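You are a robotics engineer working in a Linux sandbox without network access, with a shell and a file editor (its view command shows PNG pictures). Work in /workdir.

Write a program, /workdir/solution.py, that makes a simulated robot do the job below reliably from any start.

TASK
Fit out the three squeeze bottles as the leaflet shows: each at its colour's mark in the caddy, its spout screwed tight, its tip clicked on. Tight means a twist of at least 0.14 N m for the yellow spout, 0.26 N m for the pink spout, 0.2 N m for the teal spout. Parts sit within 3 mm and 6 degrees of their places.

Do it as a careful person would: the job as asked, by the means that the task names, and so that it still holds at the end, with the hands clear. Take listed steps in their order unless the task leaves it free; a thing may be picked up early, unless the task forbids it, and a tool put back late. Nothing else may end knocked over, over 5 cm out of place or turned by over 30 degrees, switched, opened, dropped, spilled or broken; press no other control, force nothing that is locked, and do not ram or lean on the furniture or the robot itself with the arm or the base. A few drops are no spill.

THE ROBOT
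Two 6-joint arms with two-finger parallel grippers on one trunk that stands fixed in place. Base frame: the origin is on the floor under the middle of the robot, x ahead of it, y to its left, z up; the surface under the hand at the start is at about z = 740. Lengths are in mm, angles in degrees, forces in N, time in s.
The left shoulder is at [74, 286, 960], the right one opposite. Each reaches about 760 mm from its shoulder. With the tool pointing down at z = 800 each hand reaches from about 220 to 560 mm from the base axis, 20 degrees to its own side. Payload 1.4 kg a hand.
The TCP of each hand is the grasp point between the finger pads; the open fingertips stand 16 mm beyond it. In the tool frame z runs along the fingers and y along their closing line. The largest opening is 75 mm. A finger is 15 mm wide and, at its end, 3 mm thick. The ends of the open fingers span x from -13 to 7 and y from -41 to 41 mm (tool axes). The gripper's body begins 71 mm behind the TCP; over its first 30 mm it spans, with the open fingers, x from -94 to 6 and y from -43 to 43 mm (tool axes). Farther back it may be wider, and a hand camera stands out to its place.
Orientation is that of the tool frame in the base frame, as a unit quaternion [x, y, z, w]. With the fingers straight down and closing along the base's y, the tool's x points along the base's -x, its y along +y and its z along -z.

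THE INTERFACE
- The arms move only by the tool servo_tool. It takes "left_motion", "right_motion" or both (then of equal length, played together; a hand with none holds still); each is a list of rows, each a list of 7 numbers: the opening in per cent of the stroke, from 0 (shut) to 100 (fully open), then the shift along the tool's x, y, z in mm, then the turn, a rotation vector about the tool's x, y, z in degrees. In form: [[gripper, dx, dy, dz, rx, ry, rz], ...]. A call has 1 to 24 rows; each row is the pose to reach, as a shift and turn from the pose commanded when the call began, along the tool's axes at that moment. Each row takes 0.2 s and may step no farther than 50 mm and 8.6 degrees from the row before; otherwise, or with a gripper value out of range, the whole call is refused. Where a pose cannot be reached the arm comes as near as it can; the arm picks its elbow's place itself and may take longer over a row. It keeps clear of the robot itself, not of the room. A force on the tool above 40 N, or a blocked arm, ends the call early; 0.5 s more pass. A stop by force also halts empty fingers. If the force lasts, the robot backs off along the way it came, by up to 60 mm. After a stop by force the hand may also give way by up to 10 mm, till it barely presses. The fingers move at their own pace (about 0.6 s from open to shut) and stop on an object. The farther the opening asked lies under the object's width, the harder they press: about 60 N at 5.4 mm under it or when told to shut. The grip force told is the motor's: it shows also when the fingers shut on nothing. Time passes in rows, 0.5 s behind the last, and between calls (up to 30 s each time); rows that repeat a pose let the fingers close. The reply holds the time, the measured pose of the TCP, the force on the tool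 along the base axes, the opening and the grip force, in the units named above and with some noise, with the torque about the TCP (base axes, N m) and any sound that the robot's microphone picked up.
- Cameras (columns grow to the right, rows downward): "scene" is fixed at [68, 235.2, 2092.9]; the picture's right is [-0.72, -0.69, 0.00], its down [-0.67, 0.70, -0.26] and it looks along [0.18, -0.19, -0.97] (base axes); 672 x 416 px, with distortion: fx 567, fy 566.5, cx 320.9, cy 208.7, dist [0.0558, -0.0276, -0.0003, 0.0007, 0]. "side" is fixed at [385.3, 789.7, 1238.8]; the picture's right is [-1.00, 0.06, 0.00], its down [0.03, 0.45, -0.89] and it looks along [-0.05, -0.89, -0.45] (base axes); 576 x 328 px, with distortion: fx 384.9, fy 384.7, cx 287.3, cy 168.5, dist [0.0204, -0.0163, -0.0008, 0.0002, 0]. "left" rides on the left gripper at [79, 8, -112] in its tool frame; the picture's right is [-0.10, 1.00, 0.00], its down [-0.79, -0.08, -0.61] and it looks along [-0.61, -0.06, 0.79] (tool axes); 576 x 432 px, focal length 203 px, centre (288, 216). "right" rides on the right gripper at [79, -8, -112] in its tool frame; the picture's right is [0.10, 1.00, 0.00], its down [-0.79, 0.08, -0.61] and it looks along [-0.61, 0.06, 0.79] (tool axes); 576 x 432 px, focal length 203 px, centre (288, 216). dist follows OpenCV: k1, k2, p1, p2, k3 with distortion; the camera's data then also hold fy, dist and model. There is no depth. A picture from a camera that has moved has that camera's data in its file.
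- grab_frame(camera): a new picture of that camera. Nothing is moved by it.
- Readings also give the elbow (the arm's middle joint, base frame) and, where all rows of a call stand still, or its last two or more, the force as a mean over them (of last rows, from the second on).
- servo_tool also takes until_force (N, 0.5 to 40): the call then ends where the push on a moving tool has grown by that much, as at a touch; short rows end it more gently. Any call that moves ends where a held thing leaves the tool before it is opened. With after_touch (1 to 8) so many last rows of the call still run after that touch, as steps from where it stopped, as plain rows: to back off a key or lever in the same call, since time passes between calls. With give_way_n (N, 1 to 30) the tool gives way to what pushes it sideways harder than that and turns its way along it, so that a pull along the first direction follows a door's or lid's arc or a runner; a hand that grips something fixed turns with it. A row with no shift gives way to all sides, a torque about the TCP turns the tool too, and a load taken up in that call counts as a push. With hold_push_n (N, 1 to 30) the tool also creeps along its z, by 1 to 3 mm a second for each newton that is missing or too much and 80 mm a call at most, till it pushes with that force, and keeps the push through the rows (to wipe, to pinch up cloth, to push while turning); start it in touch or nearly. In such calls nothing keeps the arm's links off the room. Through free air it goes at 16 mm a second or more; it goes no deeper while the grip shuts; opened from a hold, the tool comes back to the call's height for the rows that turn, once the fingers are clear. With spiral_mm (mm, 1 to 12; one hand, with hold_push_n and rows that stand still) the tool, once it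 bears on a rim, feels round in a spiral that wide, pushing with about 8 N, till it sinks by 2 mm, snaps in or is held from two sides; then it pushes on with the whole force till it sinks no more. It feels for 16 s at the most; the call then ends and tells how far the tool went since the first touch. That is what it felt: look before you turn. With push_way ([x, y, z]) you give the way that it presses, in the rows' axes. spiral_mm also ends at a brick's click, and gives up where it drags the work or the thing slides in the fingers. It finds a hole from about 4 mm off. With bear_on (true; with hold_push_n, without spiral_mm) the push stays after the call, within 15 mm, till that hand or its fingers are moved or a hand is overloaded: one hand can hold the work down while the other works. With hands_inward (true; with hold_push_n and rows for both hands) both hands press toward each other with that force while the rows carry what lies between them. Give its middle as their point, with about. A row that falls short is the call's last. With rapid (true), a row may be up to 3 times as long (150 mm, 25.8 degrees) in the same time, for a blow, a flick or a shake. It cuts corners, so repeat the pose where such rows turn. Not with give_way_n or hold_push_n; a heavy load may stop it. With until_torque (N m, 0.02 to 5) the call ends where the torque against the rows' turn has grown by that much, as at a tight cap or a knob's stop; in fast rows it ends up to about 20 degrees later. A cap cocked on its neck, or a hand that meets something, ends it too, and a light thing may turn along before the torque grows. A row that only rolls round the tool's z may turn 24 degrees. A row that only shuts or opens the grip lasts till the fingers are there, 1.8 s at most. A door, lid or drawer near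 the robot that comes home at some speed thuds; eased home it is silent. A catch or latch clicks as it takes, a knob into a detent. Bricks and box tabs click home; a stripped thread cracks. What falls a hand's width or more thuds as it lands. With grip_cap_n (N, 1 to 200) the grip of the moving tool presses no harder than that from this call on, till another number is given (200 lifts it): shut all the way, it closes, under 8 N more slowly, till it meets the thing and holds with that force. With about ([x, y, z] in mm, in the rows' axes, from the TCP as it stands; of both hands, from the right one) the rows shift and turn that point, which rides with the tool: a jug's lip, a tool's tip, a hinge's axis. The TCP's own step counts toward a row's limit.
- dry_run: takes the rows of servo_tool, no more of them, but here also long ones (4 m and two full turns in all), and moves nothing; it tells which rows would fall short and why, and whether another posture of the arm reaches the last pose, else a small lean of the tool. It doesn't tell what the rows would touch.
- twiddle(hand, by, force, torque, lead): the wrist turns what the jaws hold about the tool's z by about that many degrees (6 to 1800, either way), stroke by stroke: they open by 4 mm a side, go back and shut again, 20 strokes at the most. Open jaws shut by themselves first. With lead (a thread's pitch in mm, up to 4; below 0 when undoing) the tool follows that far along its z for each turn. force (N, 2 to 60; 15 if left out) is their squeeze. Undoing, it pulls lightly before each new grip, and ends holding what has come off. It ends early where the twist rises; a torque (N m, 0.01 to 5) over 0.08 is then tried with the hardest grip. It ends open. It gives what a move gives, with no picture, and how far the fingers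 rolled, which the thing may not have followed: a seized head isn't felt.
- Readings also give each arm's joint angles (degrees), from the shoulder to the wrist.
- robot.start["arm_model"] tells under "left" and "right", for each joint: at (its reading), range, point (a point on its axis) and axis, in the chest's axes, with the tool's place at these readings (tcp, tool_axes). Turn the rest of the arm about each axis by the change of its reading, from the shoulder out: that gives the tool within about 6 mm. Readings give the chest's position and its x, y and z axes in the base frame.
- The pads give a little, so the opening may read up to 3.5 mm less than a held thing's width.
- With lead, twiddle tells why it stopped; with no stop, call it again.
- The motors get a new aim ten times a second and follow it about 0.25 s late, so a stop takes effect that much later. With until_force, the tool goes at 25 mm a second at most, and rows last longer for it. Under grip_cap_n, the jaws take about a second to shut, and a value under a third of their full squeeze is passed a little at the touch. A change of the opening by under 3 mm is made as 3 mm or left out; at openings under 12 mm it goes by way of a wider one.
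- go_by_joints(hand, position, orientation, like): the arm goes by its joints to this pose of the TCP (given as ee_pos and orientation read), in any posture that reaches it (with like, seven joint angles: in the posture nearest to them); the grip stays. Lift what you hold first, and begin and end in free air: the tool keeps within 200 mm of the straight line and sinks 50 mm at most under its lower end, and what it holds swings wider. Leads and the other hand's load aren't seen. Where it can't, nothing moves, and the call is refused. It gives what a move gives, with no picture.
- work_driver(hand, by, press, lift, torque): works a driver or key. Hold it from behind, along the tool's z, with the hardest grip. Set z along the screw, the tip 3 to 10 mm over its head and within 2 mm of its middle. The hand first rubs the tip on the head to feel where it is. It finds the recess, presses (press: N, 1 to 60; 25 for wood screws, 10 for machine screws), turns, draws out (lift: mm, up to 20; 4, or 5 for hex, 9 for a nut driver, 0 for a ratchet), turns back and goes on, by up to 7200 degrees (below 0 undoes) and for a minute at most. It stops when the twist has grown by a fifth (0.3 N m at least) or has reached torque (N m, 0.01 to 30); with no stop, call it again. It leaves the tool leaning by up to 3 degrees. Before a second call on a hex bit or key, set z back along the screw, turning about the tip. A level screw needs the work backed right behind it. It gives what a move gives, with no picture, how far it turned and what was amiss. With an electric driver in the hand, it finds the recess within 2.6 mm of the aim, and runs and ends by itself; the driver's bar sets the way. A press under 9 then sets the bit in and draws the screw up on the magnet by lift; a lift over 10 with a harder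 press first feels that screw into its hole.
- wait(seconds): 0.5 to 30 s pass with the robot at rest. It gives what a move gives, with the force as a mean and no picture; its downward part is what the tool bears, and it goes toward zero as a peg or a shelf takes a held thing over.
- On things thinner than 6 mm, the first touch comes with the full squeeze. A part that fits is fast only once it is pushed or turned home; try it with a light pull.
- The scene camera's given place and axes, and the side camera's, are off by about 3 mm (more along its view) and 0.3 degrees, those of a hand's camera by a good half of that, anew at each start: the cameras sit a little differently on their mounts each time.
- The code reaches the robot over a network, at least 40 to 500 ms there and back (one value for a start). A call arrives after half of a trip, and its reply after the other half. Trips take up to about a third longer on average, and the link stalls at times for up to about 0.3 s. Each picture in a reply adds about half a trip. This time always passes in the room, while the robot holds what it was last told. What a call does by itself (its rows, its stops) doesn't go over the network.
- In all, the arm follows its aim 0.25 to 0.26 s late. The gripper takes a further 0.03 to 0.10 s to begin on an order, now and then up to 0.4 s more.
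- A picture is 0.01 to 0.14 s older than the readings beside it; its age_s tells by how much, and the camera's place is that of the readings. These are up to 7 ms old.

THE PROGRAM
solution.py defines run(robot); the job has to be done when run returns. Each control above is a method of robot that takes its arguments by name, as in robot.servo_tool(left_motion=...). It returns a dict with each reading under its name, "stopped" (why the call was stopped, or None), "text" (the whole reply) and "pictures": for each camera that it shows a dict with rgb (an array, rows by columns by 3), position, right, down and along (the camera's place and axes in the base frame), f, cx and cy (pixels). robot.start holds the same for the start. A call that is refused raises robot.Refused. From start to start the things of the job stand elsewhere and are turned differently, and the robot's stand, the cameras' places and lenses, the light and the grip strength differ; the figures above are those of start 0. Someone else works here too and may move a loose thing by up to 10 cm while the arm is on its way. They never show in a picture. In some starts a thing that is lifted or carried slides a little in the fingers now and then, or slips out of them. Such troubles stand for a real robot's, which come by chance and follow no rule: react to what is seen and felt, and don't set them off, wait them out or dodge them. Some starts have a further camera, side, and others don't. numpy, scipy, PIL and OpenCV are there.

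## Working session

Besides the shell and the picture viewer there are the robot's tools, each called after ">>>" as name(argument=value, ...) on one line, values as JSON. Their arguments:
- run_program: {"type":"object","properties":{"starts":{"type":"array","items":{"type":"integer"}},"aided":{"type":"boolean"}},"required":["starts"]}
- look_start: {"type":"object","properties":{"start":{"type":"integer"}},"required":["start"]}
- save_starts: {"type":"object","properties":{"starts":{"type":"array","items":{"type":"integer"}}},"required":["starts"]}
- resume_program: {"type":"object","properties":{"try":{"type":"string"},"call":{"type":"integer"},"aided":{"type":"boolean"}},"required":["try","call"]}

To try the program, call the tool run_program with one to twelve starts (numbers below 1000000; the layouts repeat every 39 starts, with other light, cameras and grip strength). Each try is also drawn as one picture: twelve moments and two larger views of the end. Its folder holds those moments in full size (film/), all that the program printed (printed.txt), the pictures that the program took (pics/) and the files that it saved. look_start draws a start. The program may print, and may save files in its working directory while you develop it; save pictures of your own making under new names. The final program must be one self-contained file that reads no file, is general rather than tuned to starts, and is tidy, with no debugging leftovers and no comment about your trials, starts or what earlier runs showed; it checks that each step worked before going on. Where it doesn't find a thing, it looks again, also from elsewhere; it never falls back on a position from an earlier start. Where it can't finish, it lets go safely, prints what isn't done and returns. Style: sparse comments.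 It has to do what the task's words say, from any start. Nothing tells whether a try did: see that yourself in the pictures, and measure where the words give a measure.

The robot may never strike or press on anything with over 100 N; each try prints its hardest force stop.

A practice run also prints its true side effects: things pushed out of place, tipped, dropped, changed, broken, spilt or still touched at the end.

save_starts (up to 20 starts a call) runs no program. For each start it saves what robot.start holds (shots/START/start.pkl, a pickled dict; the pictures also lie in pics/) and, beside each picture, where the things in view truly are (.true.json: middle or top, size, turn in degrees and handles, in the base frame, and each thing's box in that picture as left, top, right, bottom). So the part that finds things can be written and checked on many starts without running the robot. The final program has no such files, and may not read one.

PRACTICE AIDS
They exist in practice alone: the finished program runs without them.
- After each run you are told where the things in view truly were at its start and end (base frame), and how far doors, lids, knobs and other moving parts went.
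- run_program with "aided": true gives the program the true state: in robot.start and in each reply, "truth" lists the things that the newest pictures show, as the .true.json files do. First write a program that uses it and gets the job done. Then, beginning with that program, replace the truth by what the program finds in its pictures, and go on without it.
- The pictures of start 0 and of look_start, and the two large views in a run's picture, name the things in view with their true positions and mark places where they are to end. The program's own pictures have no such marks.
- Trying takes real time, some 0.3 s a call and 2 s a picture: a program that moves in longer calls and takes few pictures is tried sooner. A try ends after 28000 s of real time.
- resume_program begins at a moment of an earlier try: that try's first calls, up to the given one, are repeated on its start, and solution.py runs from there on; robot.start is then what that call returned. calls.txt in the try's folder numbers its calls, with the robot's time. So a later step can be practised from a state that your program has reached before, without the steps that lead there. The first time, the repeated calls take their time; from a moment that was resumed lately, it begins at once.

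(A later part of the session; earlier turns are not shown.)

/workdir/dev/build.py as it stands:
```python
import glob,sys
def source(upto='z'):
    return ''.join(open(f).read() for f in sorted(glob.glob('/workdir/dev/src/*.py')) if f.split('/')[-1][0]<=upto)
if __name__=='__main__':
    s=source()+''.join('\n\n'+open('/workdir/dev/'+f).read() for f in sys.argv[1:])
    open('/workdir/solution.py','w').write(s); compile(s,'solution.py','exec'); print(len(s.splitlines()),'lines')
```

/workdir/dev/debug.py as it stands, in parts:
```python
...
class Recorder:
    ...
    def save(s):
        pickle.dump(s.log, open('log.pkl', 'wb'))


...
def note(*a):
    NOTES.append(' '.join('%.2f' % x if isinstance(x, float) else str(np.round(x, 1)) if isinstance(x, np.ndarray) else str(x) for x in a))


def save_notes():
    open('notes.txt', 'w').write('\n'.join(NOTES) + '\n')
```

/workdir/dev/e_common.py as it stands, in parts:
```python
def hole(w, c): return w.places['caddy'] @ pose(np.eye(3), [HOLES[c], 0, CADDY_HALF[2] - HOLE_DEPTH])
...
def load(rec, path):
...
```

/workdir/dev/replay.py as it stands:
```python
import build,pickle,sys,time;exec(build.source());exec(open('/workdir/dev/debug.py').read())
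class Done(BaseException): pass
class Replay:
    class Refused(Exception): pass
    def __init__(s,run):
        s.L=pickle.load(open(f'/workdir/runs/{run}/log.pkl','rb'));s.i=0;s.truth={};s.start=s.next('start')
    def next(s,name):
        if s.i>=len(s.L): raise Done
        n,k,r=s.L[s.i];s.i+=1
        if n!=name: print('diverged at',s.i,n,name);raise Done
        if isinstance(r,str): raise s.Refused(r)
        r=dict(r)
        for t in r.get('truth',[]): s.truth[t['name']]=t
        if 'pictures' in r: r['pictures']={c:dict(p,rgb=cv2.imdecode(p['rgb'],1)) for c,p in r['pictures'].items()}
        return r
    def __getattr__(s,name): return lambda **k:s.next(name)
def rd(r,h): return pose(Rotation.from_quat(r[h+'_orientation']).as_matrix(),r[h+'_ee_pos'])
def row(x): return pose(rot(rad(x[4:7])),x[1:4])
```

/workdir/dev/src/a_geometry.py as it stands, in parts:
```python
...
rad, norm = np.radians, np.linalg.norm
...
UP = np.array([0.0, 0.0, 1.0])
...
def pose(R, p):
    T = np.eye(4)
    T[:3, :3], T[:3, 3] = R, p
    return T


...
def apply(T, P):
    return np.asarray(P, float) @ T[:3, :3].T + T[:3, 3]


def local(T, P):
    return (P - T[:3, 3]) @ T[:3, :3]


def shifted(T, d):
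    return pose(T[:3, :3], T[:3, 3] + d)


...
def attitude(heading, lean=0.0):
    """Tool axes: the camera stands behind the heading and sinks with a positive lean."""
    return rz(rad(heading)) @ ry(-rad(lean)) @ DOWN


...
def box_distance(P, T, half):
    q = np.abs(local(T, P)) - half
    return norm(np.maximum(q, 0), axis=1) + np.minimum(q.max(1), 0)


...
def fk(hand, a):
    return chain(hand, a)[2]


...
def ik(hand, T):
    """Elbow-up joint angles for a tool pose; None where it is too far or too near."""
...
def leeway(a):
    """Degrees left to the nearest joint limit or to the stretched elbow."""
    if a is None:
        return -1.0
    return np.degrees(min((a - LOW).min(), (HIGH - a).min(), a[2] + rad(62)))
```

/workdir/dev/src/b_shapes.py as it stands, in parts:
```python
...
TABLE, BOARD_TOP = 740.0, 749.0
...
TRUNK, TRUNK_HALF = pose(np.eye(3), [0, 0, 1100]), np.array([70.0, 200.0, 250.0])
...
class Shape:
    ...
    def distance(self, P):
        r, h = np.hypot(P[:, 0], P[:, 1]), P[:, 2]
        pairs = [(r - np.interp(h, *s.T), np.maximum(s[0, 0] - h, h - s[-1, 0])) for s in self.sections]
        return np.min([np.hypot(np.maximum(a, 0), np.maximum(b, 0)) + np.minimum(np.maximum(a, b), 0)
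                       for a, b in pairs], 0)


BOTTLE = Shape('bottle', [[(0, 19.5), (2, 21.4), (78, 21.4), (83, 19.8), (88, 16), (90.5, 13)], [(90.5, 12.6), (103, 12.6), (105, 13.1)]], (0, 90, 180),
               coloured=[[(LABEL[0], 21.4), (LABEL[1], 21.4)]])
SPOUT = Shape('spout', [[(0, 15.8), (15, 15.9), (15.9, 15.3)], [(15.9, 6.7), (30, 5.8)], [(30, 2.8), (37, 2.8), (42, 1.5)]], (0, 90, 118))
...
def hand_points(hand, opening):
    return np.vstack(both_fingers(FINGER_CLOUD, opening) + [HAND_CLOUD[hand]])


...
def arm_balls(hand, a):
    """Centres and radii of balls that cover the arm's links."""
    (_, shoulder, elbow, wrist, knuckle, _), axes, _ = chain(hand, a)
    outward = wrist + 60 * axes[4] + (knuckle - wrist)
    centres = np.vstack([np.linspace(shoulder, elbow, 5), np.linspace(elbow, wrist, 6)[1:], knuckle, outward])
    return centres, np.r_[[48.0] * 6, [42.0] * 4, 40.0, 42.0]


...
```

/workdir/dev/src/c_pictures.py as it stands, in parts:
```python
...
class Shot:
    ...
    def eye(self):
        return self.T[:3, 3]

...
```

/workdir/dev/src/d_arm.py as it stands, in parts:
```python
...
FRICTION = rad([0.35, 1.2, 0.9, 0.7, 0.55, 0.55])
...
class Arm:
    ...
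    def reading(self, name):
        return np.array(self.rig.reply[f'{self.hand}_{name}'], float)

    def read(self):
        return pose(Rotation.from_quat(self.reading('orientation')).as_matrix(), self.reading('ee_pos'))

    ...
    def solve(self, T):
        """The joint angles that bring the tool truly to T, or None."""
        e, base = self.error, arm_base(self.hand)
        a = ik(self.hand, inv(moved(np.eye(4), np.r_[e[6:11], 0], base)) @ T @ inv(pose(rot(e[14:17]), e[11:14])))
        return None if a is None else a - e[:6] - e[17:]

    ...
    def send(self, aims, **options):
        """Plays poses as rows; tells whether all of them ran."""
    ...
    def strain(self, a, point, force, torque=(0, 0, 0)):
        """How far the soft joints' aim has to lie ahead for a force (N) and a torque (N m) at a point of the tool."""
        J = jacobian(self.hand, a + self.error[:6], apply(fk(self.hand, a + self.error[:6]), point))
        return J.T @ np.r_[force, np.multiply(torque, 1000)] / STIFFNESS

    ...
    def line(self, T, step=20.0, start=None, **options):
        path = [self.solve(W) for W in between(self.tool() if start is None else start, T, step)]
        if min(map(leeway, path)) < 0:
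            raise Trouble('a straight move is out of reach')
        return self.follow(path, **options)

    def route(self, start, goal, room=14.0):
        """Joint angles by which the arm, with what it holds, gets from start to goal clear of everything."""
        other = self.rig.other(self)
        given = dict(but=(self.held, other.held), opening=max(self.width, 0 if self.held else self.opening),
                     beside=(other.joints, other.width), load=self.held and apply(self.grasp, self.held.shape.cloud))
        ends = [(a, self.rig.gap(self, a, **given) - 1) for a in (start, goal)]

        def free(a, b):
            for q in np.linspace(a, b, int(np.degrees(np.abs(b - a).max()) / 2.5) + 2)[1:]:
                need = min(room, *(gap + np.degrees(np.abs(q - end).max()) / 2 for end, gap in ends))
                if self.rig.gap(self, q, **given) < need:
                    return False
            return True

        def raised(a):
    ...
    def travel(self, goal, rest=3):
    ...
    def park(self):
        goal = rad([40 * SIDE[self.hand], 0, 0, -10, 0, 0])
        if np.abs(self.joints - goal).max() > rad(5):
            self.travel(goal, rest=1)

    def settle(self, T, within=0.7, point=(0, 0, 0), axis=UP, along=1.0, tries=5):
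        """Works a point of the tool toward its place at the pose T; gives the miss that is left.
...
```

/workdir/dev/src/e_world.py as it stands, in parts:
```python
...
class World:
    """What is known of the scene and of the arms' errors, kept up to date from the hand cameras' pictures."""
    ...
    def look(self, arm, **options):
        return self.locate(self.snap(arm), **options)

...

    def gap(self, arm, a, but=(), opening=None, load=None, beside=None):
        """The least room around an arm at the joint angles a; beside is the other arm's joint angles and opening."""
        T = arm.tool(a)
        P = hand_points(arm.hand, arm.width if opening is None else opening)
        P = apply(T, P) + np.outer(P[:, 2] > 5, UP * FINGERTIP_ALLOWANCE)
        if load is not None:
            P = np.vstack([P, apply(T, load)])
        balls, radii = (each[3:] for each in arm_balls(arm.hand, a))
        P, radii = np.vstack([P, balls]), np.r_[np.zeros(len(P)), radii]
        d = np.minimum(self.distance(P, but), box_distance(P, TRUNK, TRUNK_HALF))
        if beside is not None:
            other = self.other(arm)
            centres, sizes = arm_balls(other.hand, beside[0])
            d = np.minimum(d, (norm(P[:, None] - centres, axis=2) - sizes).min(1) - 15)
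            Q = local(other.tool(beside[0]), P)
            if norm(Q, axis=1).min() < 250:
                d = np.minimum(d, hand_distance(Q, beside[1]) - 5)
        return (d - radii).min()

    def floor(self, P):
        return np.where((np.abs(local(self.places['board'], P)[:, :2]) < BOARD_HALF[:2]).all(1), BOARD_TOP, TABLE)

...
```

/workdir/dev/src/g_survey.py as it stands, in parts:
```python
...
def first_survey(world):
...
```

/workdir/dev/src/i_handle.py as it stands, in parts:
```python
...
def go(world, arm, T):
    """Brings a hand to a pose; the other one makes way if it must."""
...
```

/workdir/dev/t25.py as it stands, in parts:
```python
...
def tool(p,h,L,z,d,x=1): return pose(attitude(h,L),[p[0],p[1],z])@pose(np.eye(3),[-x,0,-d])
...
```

View /workdir/runs/016_start7/film.png

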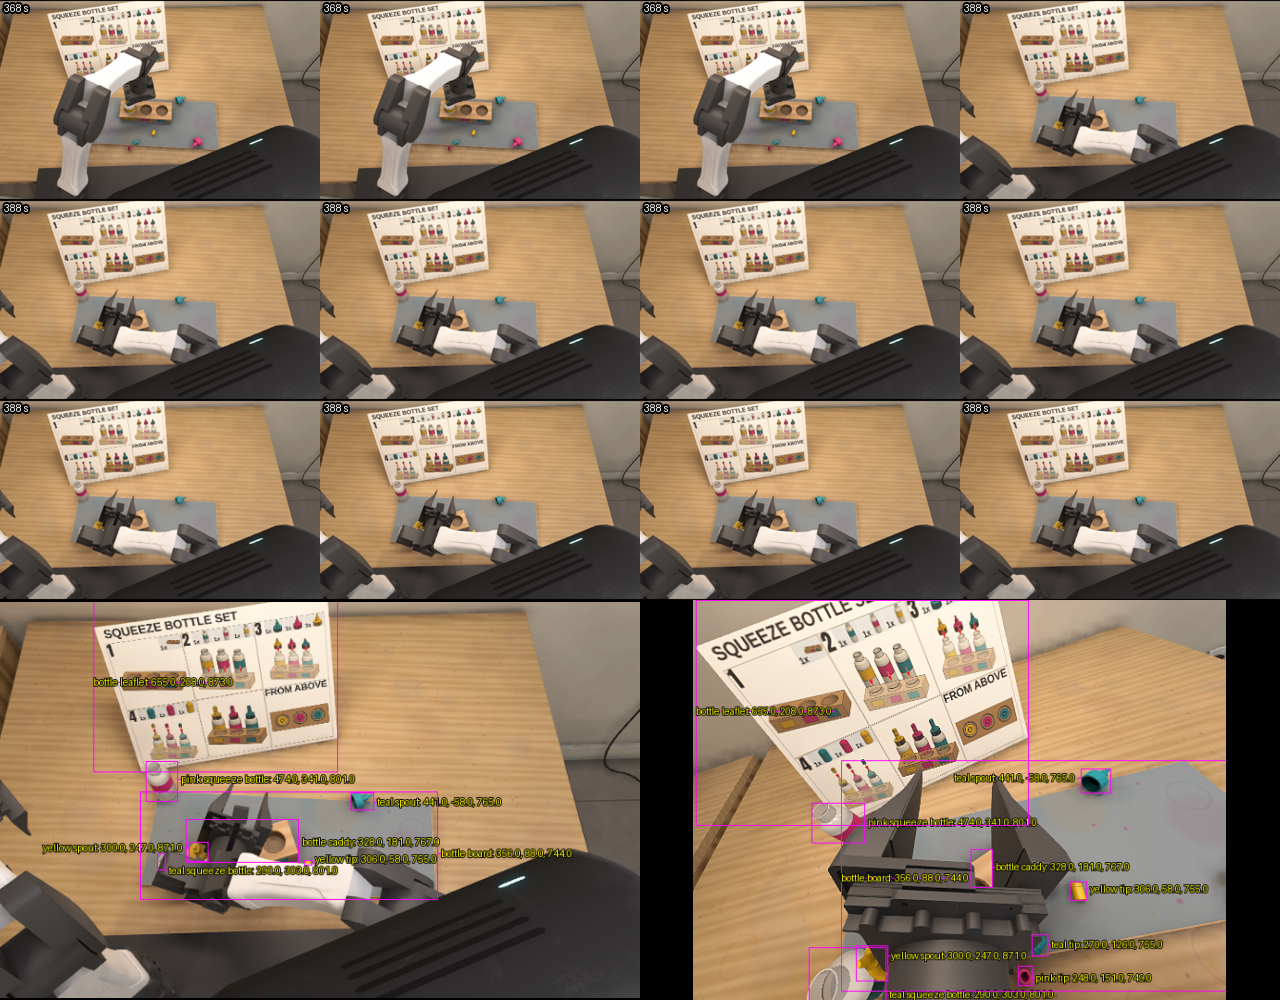

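```bash
cd /workdir/dev; cat > t28.py <<'EOF'
from replay import *
exec(open('e_common.py').read())
R=Replay('016_start7');w,x=load(R,'012_start7/s10');H=w.arms['right']
b,s=w.parts['yellow',BOTTLE],w.parts['yellow',SPOUT];b.T=hole(w,'yellow');s.T=shifted(b.T,UP*92)
aim=H.aim
for n,k,r in R.L[-2:]:
    for i,x in enumerate(k['right_motion']):
        T=aim@row(x);a=ik('right',T);P=apply(H.tool(a),hand_points('right',56));c,rr=arm_balls('right',a)
        if i%2==0: print(i,T[:3,3].round(),np.degrees(a).round(),'spout',round(SPOUT.distance(local(s.T,P)).min()),'balls',round((SPOUT.distance(local(s.T,c))-rr).min()),'trunk',round((box_distance(c,TRUNK,TRUNK_HALF)-rr).min()),'elbow',c[4].round())
    aim=T
print(np.degrees(ik('right',rd(r,'right'))),r['right_elbow'],r['right_joint angles'])
print(R.start['arm_model'] if 'arm_model' in R.start else '')
EOF
python t28.py; ls ../runs/016_start7/film
```

```text
0 [ 240. -454. 1052.] [-41.  -5.   2.  -6.   1.   1.] spout 597 balls 501 trunk 51 elbow [  59. -299. 1223.]
2 [ 211. -429. 1062.] [-41. -12.   5.  -3.   1.   1.] spout 584 balls 501 trunk 30 elbow [  34. -278. 1218.]
4 [ 223. -436. 1063.] [-38. -11.   4.  -5.  -1.   3.] spout 587 balls 500 trunk 35 elbow [  38. -283. 1220.]
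6 [ 243. -440. 1059.] [-33.  -7.   2.  -6.  -4.   7.] spout 582 balls 499 trunk 45 elbow [  49. -293. 1222.]
8 [ 269. -442. 1053.] [-28.  -3.   1.  -8.  -7.  12.] spout 573 balls 497 trunk 54 elbow [  65. -302. 1224.]
10 [ 302. -438. 1045.] [-21.   1.  -2. -11. -10.  17.] spout 559 balls 494 trunk 59 elbow [  85. -310. 1224.]
12 [ 340. -426. 1036.] [-13.   7.  -4. -13. -14.  23.] spout 525 balls 492 trunk 57 elbow [ 109. -312. 1222.]
14 [ 381. -404. 1026.] [ -5.  12.  -7. -16. -19.  30.] spout 481 balls 489 trunk 54 elbow [ 136. -307. 1218.]
16 [ 422. -369. 1013.] [  3.  18.  -9. -19. -23.  37.] spout 429 balls 460 trunk 51 elbow [ 162. -294. 1211.]
18 [ 458. -322.  999.] [ 12.  24. -12. -22. -28.  44.] spout 371 balls 397 trunk 48 elbow [ 185. -273. 1201.]
20 [ 487. -264.  983.] [ 21.  30. -15. -25. -33.  51.] spout 308 balls 328 trunk 42 elbow [ 203. -245. 1188.]
22 [ 503. -197.  966.] [ 30.  37. -18. -28. -37.  58.] spout 241 balls 250 trunk 34 elbow [ 214. -212. 1172.]
0 [ 506. -126.  947.] [ 38.  43. -21. -31. -42.  65.] spout 175 balls 173 trunk 24 elbow [ 215. -177. 1155.]
2 [494. -56. 928.] [ 47.  48. -23. -34. -46.  72.] spout 109 balls 103 trunk 14 elbow [ 209. -142. 1136.]
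4 [471.  10. 909.] [ 55.  54. -26. -37. -51.  78.] spout 32 balls 59 trunk 4 elbow [ 195. -110. 1116.]
6 [439.  66. 890.] [ 62.  59. -28. -39. -54.  83.] spout -4 balls 67 trunk -6 elbow [ 176.  -84. 1098.]
8 [403. 112. 873.] [ 68.  63. -30. -41. -58.  89.] spout -7 balls 105 trunk -15 elbow [ 155.  -63. 1080.]
10 [367. 148. 858.] [ 73.  67. -32. -43. -61.  93.] spout -2 balls 142 trunk -22 elbow [ 135.  -49. 1065.]
12 [336. 172. 846.] [ 78.  70. -33. -45. -63.  96.] spout 29 balls 177 trunk -27 elbow [ 117.  -39. 1052.]
14 [336. 172. 846.] [ 78.  70. -33. -45. -63.  96.] spout 29 balls 177 trunk -27 elbow [ 117.  -39. 1052.]
[ 74.74  63.77 -35.19 -48.31 -69.47  91.21] [128.0, -51.9, 1075.9] [74.7, 63.9, 0.0, 54.5, 42.1, 159.5, -91.0]
{'left': {'at': [-36.55, 4.4, 0.0, 92.47, 82.36, 90.56, -36.12], 'range': [[-148.0, 173.0], [-88.0, 118.0], [0.0, 0.0], [2.0, 175.0], [-88.0, 88.0], [2.0, 178.0], [-118.0, 118.0]], 'point': [[60.0, 300.0, -40.9], [76.1, 311.9, 0.0], [76.1, 311.9, 0.0], [92.3, 323.9, 263.2], [293.5, 473.1, 293.5], [326.0, 497.2, 220.0], [294.5, 474.2, 184.2]], 'axis': [[0.0, 0.0, -1.0], [-0.5955, 0.8034, 0.0], [0.0, 0.0, 0.0], [-0.5955, 0.8034, 0.0], [-0.5955, 0.8034, 0.0], [0.8033, 0.5954, 0.0134], [-0.005, -0.0158, 0.9999]], 'slides': [False, False, False, False, False, False, False], 'tcp': [251.1, 476.0, 53.0], 'tool_axes': [[-1.0, -0.0075, -0.0051], [-0.0075, 0.9998, 0.0158], [0.005, 0.0158, -0.9999]]}, 'right': {'at': [29.37, 12.47, 0.0, 91.68, 75.65, 89.49, 28.91], 'range': [[-148.0, 173.0], [-88.0, 118.0], [0.0, 0.0], [2.0, 175.0], [-88.0, 88.0], [2.0, 178.0], [-118.0, 118.0]], 'point': [[60.0, -300.0, -40.9], [77.4, -290.2, 0.0], [77.4, -290.2, 0.0], [127.1, -262.2, 257.8], [346.9, -138.5, 256.0], [381.5, -119.0, 182.2], [347.1, -138.0, 146.7]], 'axis':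 [[0.0, 0.0, 1.0], [-0.4905, 0.8714, 0.0], [0.0, 0.0, 0.0], [-0.4905, 0.8714, 0.0], [-0.4905, 0.8714, 0.0], [-0.8714, -0.4905, -0.0034], [-0.0014, 0.0095, -1.0]], 'slides': [False, False, False, False, False, False, False], 'tcp': [302.9, -137.2, 15.8], 'tool_axes': [[-1.0, -0.0082, 0.0013], [-0.0082, 0.9999, 0.0095], [-0.0014, 0.0095, -1.0]]}}
00_368s.png
01_368s.png
02_368s.png
03_388s.png
04_388s.png
05_388s.png
06_388s.png
07_388s.png
08_388s.png
09_388s.png
10_388s.png
11_388s.png
```

```bash
cd /workdir/dev; python - <<'EOF'
s=open('src/d_arm.py').read()
s=s.replace('''        ends = [(a, self.rig.gap(self, a, **given) - 1) for a in (start, goal)]
''','''        ends = [(a, self.rig.gaps(self, a, **given) - 1) for a in (start, goal)]
''').replace('''                need = min(room, *(gap + np.degrees(np.abs(q - end).max()) / 2 for end, gap in ends))
                if self.rig.gap(self, q, **given) < need:
''','''                need = np.min([np.minimum(gaps, gaps.min() + 6) + np.degrees(np.abs(q - end).max()) / 2 for end, gaps in ends], 0)
                if (self.rig.gaps(self, q, **given) < np.minimum(need, room)).any():
''')
open('src/d_arm.py','w').write(s)
s=open('src/e_world.py').read()
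s=s.replace('''    def gap(self, arm, a, but=(), opening=None, load=None, beside=None):
        """The least room around an arm''','''    def gap(self, *given, **named):
        return self.gaps(*given, **named).min()

    def gaps(self, arm, a, but=(), opening=None, load=None, beside=None):
        """The room around each point of an arm''').replace("return (d - radii).min()","return d - radii")
open('src/e_world.py','w').write(s)
EOF
cat > e3.py <<'EOF'
def run(robot):
    rec = Recorder(robot)
    try:
        w = World(rec); first_survey(w); top, H = w.arms['right'], w.arms['left']
        p = np.array([360, -90, 0.]); up = 60
        tool = lambda h, L, z, d, x=1: pose(attitude(h, L), [p[0], p[1], z + up]) @ pose(np.eye(3), [-x, 0, -d])
        top.park(); H.opening = top.opening = 42
        A = tool(65, -66, 819, 10); go(w, H, A); H.settle(A, 1.5)
        B = tool(-20, 0, 858, 10); top.travel(top.solve(shifted(B, UP * 15))); top.line(B); w.look(top); w.look(H)
        for sign in (1, -1):
            rows = [[56, 0, 0, 0, 0, 0, -sign * k * 6] for k in range(1, 21)]
            r = rec.dry_run(right_motion=rows); note(r['text'][:500])
            note([(-20 + sign * k, round(w.gap(top, top.solve(tool(-20 + sign * k, 0, 858, 10)), (), 42, beside=(H.joints, 42)) + 5)) for k in range(0, 121, 12) if top.solve(tool(-20 + sign * k, 0, 858, 10)) is not None])
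        top.line(shifted(B, UP * 15)); top.park(); H.park()
        arm = top; arm.opening = 20
        for L in (0, 40, 50, 58, 66, 75, 0, -28, -35, -42, -50, -60, 0):
            T = pose(attitude(70 if L >= 0 else -100, L), [420, -330, 0]); P = apply(T, hand_points('right', 20)); T[2, 3] = TABLE - P[:, 2].min()
            go(w, arm, shifted(T, UP * 20)); w.look(arm); arm.line(shifted(T, UP * 3), 4); arm.settle(shifted(T, UP * 3), 1, tries=2)
            a = arm.joints; out = []
            for f in (1.5, 3):
                arm.send([fk('right', a + arm.strain(a, [0, 0, 0], -UP * f * k) + np.sign(arm.strain(a, [0, 0, 0], -UP)) * FRICTION * k) for k in (.3, .6, 1, 1, 1)]); w.look(arm)
                Q = apply(arm.tool(), hand_points('right', 20)); i = Q[:, 2].argmin()
                out += ['low', Q[i, 2] - TABLE, hand_points('right', 20)[i], 'tip', Q[hand_points('right', 20)[:, 2] > 10, 2].min() - TABLE, 'F', arm.reading('wrist_force')[2], arm.reading('ft_torque')]
            note(L, *out); arm.line(shifted(T, UP * 20))
    except Exception:
        note(traceback.format_exc()[-600:])
    finally:
        rec.save(); save_notes()
EOF
python build.py debug.py e_common.py e3.py
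```

```text
1688 lines
```

>>> run_program(starts=[7], aided=true)

```text
start 7: the program ran to its end; ended at 144 s after 83 calls; force stops 0; side effects: none; picture: runs/017_start7/film.png
truly, at the start (base frame, mm): bottle caddy middle [390.0, 85.0, 767.0], turned -95.0 degrees; yellow squeeze bottle middle [437.0, 242.0, 801.0], turned 164.0 degrees; pink squeeze bottle middle [474.0, 341.0, 801.0], turned 69.0 degrees; teal squeeze bottle middle [290.0, 303.0, 801.0], turned -15.0 degrees; yellow spout middle [319.0, -194.0, 756.0], turned 141.0 degrees; yellow tip middle [306.0, 58.0, 755.0], turned 75.0 degrees; pink spout middle [256.0, -97.0, 765.0], turned 39.0 degrees; pink tip middle [248.0, 151.0, 749.0], turned -154.0 degrees; teal spout middle [441.0, -58.0, 765.0], turned 20.0 degrees; teal tip middle [270.0, 126.0, 755.0], turned 31.0 degrees; bottle board middle [356.0, 88.0, 744.0], turned -95.0 degrees
truly, at the end (base frame, mm): bottle caddy middle [390.0, 85.0, 767.0], turned -95.0 degrees; yellow squeeze bottle middle [437.0, 242.0, 801.0], turned 164.0 degrees; pink squeeze bottle middle [474.0, 341.0, 801.0], turned 69.0 degrees; teal squeeze bottle middle [290.0, 303.0, 801.0], turned -15.0 degrees; yellow spout middle [319.0, -194.0, 756.0], turned 141.0 degrees; yellow tip middle [306.0, 58.0, 755.0], turned 75.0 degrees; pink spout middle [256.0, -97.0, 765.0], turned 39.0 degrees; pink tip middle [248.0, 151.0, 749.0], turned -154.0 degrees; teal spout middle [441.0, -58.0, 765.0], turned 20.0 degrees; teal tip middle [270.0, 126.0, 755.0], turned 31.0 degrees; bottle board middle [356.0, 88.0, 744.0], turned -95.0 degrees
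```

```bash
cd /workdir; cut -c1-600 runs/017_start7/notes.txt | grep -v cand
```

```text
every row is in reach
[(-20, 21), (-8, 13), (4, 5), (16, -2), (28, -12), (40, -14), (52, -15), (64, -14), (76, -15), (88, -14), (100, -12)]
right hand would fall short: row 13, 14, 15, 16, 17, 18, 19, 20 (row 13: joint 6 at its end (1 is at the shoulder); short by 2.0 mm and 7.0 degrees; no clear posture reaches the last pose from here)
[(-20, 21), (-32, 21), (-44, 20), (-56, 19), (-68, 19), (-80, 19), (-92, 14), (-104, 6), (-116, 7), (-128, 6), (-140, 7)]
0 low 1.81 [  6.5 -12.5  15.5] tip 1.81 F 4.00 [-0. -0. -0.] low 1.59 [  6.5 -12.5  15.5] tip 1.59 F 6.30 [-0.   0.  -0.1]
40 low 2.40 [  6.5 -12.5  15.5] tip 2.40 F 2.80 [ 0. -0. -0.] low 2.26 [  6.5 -12.5  15.5] tip 2.26 F 6.10 [ 0. -0. -0.]
50 low 1.84 [ 6.5 12.5 15.5] tip 1.84 F 4.60 [-0. -0. -0.] low 1.74 [ 6.5 12.5 15.5] tip 1.74 F 5.60 [-0. -0. -0.]
58 low -0.33 [  98.    5. -109.] tip 9.03 F 1.20 [ 0.1  0.  -0. ] low -1.88 [  98.  -21. -109.] tip 4.74 F 0.80 [0. 0. 0.]
66 low 1.19 [  98.    5. -109.] tip 32.49 F 3.90 [-0.5  0.2  0. ] low 1.77 [  98.    5. -109.] tip 31.65 F 7.20 [-0.8  0.4 -0. ]
Traceback (most recent call last):
  File "solution.py", line 1678, in run
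    go(w, arm, shifted(T, UP * 20)); w.look(arm); arm.line(shifted(T, UP * 3), 4); arm.settle(shifted(T, UP * 3), 1, tries=2)
    ~~^^^^^^^^^^^^^^^^^^^^^^^^^^^^^
  File "solution.py", line 1445, in go
    raise Trouble(f'the {arm.hand} hand does not reach')
<run_path>.Trouble: the right hand does not reach
```

```bash
cd /workdir/dev; cat > e3.py <<'EOF'
def run(robot):
    rec = Recorder(robot)
    try:
        w = World(rec); first_survey(w); arm = w.arms['right']; arm.opening = 20
        for L in (0, -25, -32, -38, -45, -55, -65, 55, 62, 0):
            best = []
            for h in range(0, 360, 15):
                T = pose(attitude(h, L), [430, -300, 0]); P = apply(T, hand_points('right', 20)); T[2, 3] = TABLE - P[:, 2].min()
                a = arm.solve(T)
                if leeway(a) > 8 and w.gap(arm, a, ('floor',)) > 15 and (w.floor(apply(T, hand_points('right', 20))) == TABLE).all(): best.append((leeway(a) + 20 * np.sin(rad(h)), T))
            if not best: note(L, 'none'); continue
            T = max(best, key=lambda b: b[0])[1]
            go(w, arm, shifted(T, UP * 20)); w.look(arm); arm.line(shifted(T, UP * 3), 4); arm.settle(shifted(T, UP * 3), 1, tries=2)
            a = arm.joints; out = []
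            for f in (2, 4):
                arm.send([fk('right', a + arm.strain(a, [0, 0, 0], -UP * f * k) + np.sign(arm.strain(a, [0, 0, 0], -UP)) * FRICTION * k) for k in (.3, .6, 1, 1, 1)]); w.look(arm)
                Q = apply(arm.tool(), hand_points('right', 20)); i = Q[:, 2].argmin()
                out += ['low', Q[i, 2] - TABLE, hand_points('right', 20)[i], 'tip', Q[hand_points('right', 20)[:, 2] > 10, 2].min() - TABLE, 'F', arm.reading('wrist_force')[2], arm.reading('ft_torque')]
            note(L, *out); arm.line(shifted(T, UP * 20))
    except Exception:
        note(traceback.format_exc()[-600:])
    finally:
        rec.save(); save_notes()
EOF
python build.py debug.py e_common.py e3.py
```

```text
1683 lines
```

>>> run_program(starts=[17,33], aided=true)

```text
start 17: the program ran to its end; ended at 182 s after 121 calls; force stops 0; side effects: none; picture: runs/018_start17/film.png
truly, at the start (base frame, mm): bottle caddy middle [397.0, 112.0, 767.0], turned -89.0 degrees; yellow squeeze bottle middle [406.0, 266.0, 801.0], turned -32.0 degrees; pink squeeze bottle middle [433.0, 356.0, 801.0], turned -156.0 degrees; teal squeeze bottle middle [313.0, 341.0, 801.0], turned -155.0 degrees; yellow spout middle [532.0, -171.0, 752.0], turned 110.0 degrees; yellow tip middle [303.0, 41.0, 758.0], turned -89.0 degrees; pink spout middle [319.0, -2.0, 765.0], turned 177.0 degrees; pink tip middle [263.0, 138.0, 755.0], turned -65.0 degrees; teal spout middle [385.0, -66.0, 765.0], turned 126.0 degrees; teal tip middle [245.0, 43.0, 749.0], turned -165.0 degrees; bottle board middle [362.0, 111.0, 744.0], turned -89.0 degrees; bottle leaflet middle [683.0, 75.0, 873.0], turned -83.0 degrees
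truly, at the end (base frame, mm): bottle caddy middle [397.0, 112.0, 767.0], turned -89.0 degrees; yellow squeeze bottle middle [406.0, 266.0, 801.0], turned -32.0 degrees; pink squeeze bottle middle [433.0, 356.0, 801.0], turned -156.0 degrees; teal squeeze bottle middle [313.0, 341.0, 801.0], turned -155.0 degrees; yellow spout middle [532.0, -171.0, 752.0], turned 110.0 degrees; yellow tip middle [303.0, 41.0, 758.0], turned -89.0 degrees; pink spout middle [319.0, -2.0, 765.0], turned 177.0 degrees; pink tip middle [263.0, 138.0, 755.0], turned -65.0 degrees; teal spout middle [385.0, -66.0, 765.0], turned 126.0 degrees; teal tip middle [245.0, 43.0, 749.0], turned -165.0 degrees; bottle board middle [362.0, 111.0, 744.0], turned -89.0 degrees; bottle leaflet middle [683.0, 75.0, 873.0], turned -83.0 degrees

start 33: the program ran to its end; ended at 211 s after 118 calls; force stops 0; side effects: none; picture: runs/018_start33/film.png
truly, at the start (base frame, mm): bottle caddy middle [473.0, 158.0, 767.0], turned 96.0 degrees; yellow squeeze bottle middle [500.0, 296.0, 801.0], turned -93.0 degrees; pink squeeze bottle middle [500.0, 359.0, 801.0], turned 103.0 degrees; teal squeeze bottle middle [259.0, 325.0, 761.0], turned 93.0 degrees; yellow spout middle [403.0, -193.0, 752.0], turned -54.0 degrees; yellow tip middle [360.0, 44.0, 758.0], turned -90.0 degrees; pink spout middle [334.0, -81.0, 765.0], turned -105.0 degrees; pink tip middle [345.0, 211.0, 755.0], turned 35.0 degrees; teal spout middle [435.0, -25.0, 765.0], turned -76.0 degrees; teal tip middle [341.0, 78.0, 755.0], turned 11.0 degrees; bottle board middle [421.0, 114.0, 744.0], turned -90.0 degrees; bottle leaflet middle [735.0, 149.0, 873.0], turned -101.0 degrees
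truly, at the end (base frame, mm): bottle caddy middle [473.0, 158.0, 767.0], turned 96.0 degrees; yellow squeeze bottle middle [500.0, 296.0, 801.0], turned -93.0 degrees; pink squeeze bottle middle [500.0, 359.0, 801.0], turned 103.0 degrees; teal squeeze bottle middle [259.0, 325.0, 761.0], turned 93.0 degrees; yellow spout middle [403.0, -193.0, 752.0], turned -54.0 degrees; yellow tip middle [360.0, 44.0, 758.0], turned -90.0 degrees; pink spout middle [334.0, -81.0, 765.0], turned -105.0 degrees; pink tip middle [345.0, 211.0, 755.0], turned 35.0 degrees; teal spout middle [435.0, -25.0, 765.0], turned -76.0 degrees; teal tip middle [341.0, 78.0, 755.0], turned 11.0 degrees; bottle board middle [421.0, 114.0, 744.0], turned -90.0 degrees; bottle leaflet middle [735.0, 149.0, 873.0], turned -101.0 degrees
```

```bash
cd /workdir; cut -c1-600 runs/018_start*/notes.txt | grep -v cand
```

```text
0 low 1.30 [  6.5 -12.5  15.5] tip 1.30 F 5.50 [-0.1  0.  -0. ] low 1.16 [  6.5 -12.5  15.5] tip 1.16 F 6.90 [-0.  -0.  -0.1]
-25 low 4.13 [ -3.  -12.5  15.5] tip 4.13 F 5.30 [-0. -0. -0.] low 3.53 [ -3.  -12.5  15.5] tip 3.53 F 6.10 [-0. -0. -0.]
-32 low 3.97 [-3.  12.5 15.5] tip 3.97 F 3.70 [-0. -0. -0.] low 3.59 [-3.  12.5 15.5] tip 3.59 F 7.50 [-0. -0.  0.]
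-38 low 1.02 [-92.  34. -51.] tip 3.99 F 4.50 [-0. -0.  0.] low 0.91 [-92.  34. -51.] tip 3.81 F 6.60 [-0.3  0.   0.2]
-45 low 0.42 [-92. -34. -51.] tip 16.98 F 6.20 [-0.6  0.2  0.1] low 0.82 [-92. -34. -51.] tip 17.02 F 8.70 [-0.7  0.2  0. ]
-55 low 1.25 [-92. -34. -51.] tip 35.50 F 5.20 [-0.5  0.2  0.1] low 1.02 [-92. -34. -51.] tip 35.14 F 8.50 [-0.8  0.3  0.1]
-65 low 1.65 [-92. -34. -51.] tip 51.78 F 5.60 [-0.7  0.1  0.1] low 1.55 [-92. -34. -51.] tip 51.60 F 7.20 [-0.6  0.1  0. ]
55 low -2.15 [  98.  -21. -109.] tip 1.39 F 2.30 [-0. -0. -0.] low -2.04 [  98.  -21. -109.] tip 1.64 F 5.50 [ 0.   0.  -0.1]
62 low -2.03 [  98.  -21. -109.] tip 17.13 F 1.50 [ 0.  -0.1  0. ] low -4.14 [  98.  -21. -109.] tip 12.17 F 3.60 [-0.3  0.4  0.1]
0 low 1.75 [ -3.  -12.5  15.5] tip 1.75 F 5.40 [ 0. -0. -0.] low 1.65 [ -3.  -12.5  15.5] tip 1.65 F 7.00 [-0. -0. -0.]
0 low 0.96 [-3.  12.5 15.5] tip 0.96 F 4.50 [ 0.  0. -0.] low 0.75 [-3.  12.5 15.5] tip 0.75 F 6.90 [ 0.   0.1 -0. ]
-25 low 3.89 [-3.  12.5 15.5] tip 3.89 F 5.80 [-0. -0.  0.] low 3.21 [-3.  12.5 15.5] tip 3.21 F 7.00 [ 0.  -0.  -0.1]
-32 low 3.45 [-3.  12.5 15.5] tip 3.45 F 4.90 [-0.   0.1  0. ] low 2.97 [ -3.  -12.5  15.5] tip 2.97 F 7.30 [-0.   0.1  0.1]
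-38 low 1.02 [-92.  34. -51.] tip 3.75 F 4.40 [-0.  0.  0.] low 0.87 [-92.  34. -51.] tip 3.41 F 5.90 [ 0. -0.  0.]
-45 low 0.53 [-92.  34. -51.] tip 15.79 F 5.30 [-0.5  0.  -0. ] low 0.31 [-92. -34. -51.] tip 15.29 F 9.40 [-1.1  0.  -0.2]
-55 low 1.03 [-92. -34. -51.] tip 34.21 F 4.00 [-0.5  0.1  0.1] low 0.80 [-92. -34. -51.] tip 34.07 F 7.90 [-0.8  0.3  0.1]
-65 low 0.69 [-92. -34. -51.] tip 50.77 F 5.80 [-0.6  0.2  0.2] low 0.32 [-92. -34. -51.] tip 50.63 F 7.70 [-0.6  0.2  0.2]
55 low -1.84 [  98.  -21. -109.] tip 1.30 F 2.50 [ 0. -0. -0.] low -1.88 [  98.  -21. -109.] tip 1.15 F 4.90 [-0.  0. -0.]
62 low -2.42 [  98.  -21. -109.] tip 17.35 F 5.70 [-0.4  0.5  0. ] low -2.70 [  98.  -21. -109.] tip 15.47 F 3.60 [-0.3  0.4  0. ]
0 low 1.23 [  6.5 -12.5  15.5] tip 1.23 F 4.50 [-0.1  0.  -0. ] low 0.91 [  6.5 -12.5  15.5] tip 0.91 F 5.90 [-0.1 -0.  -0. ]
```

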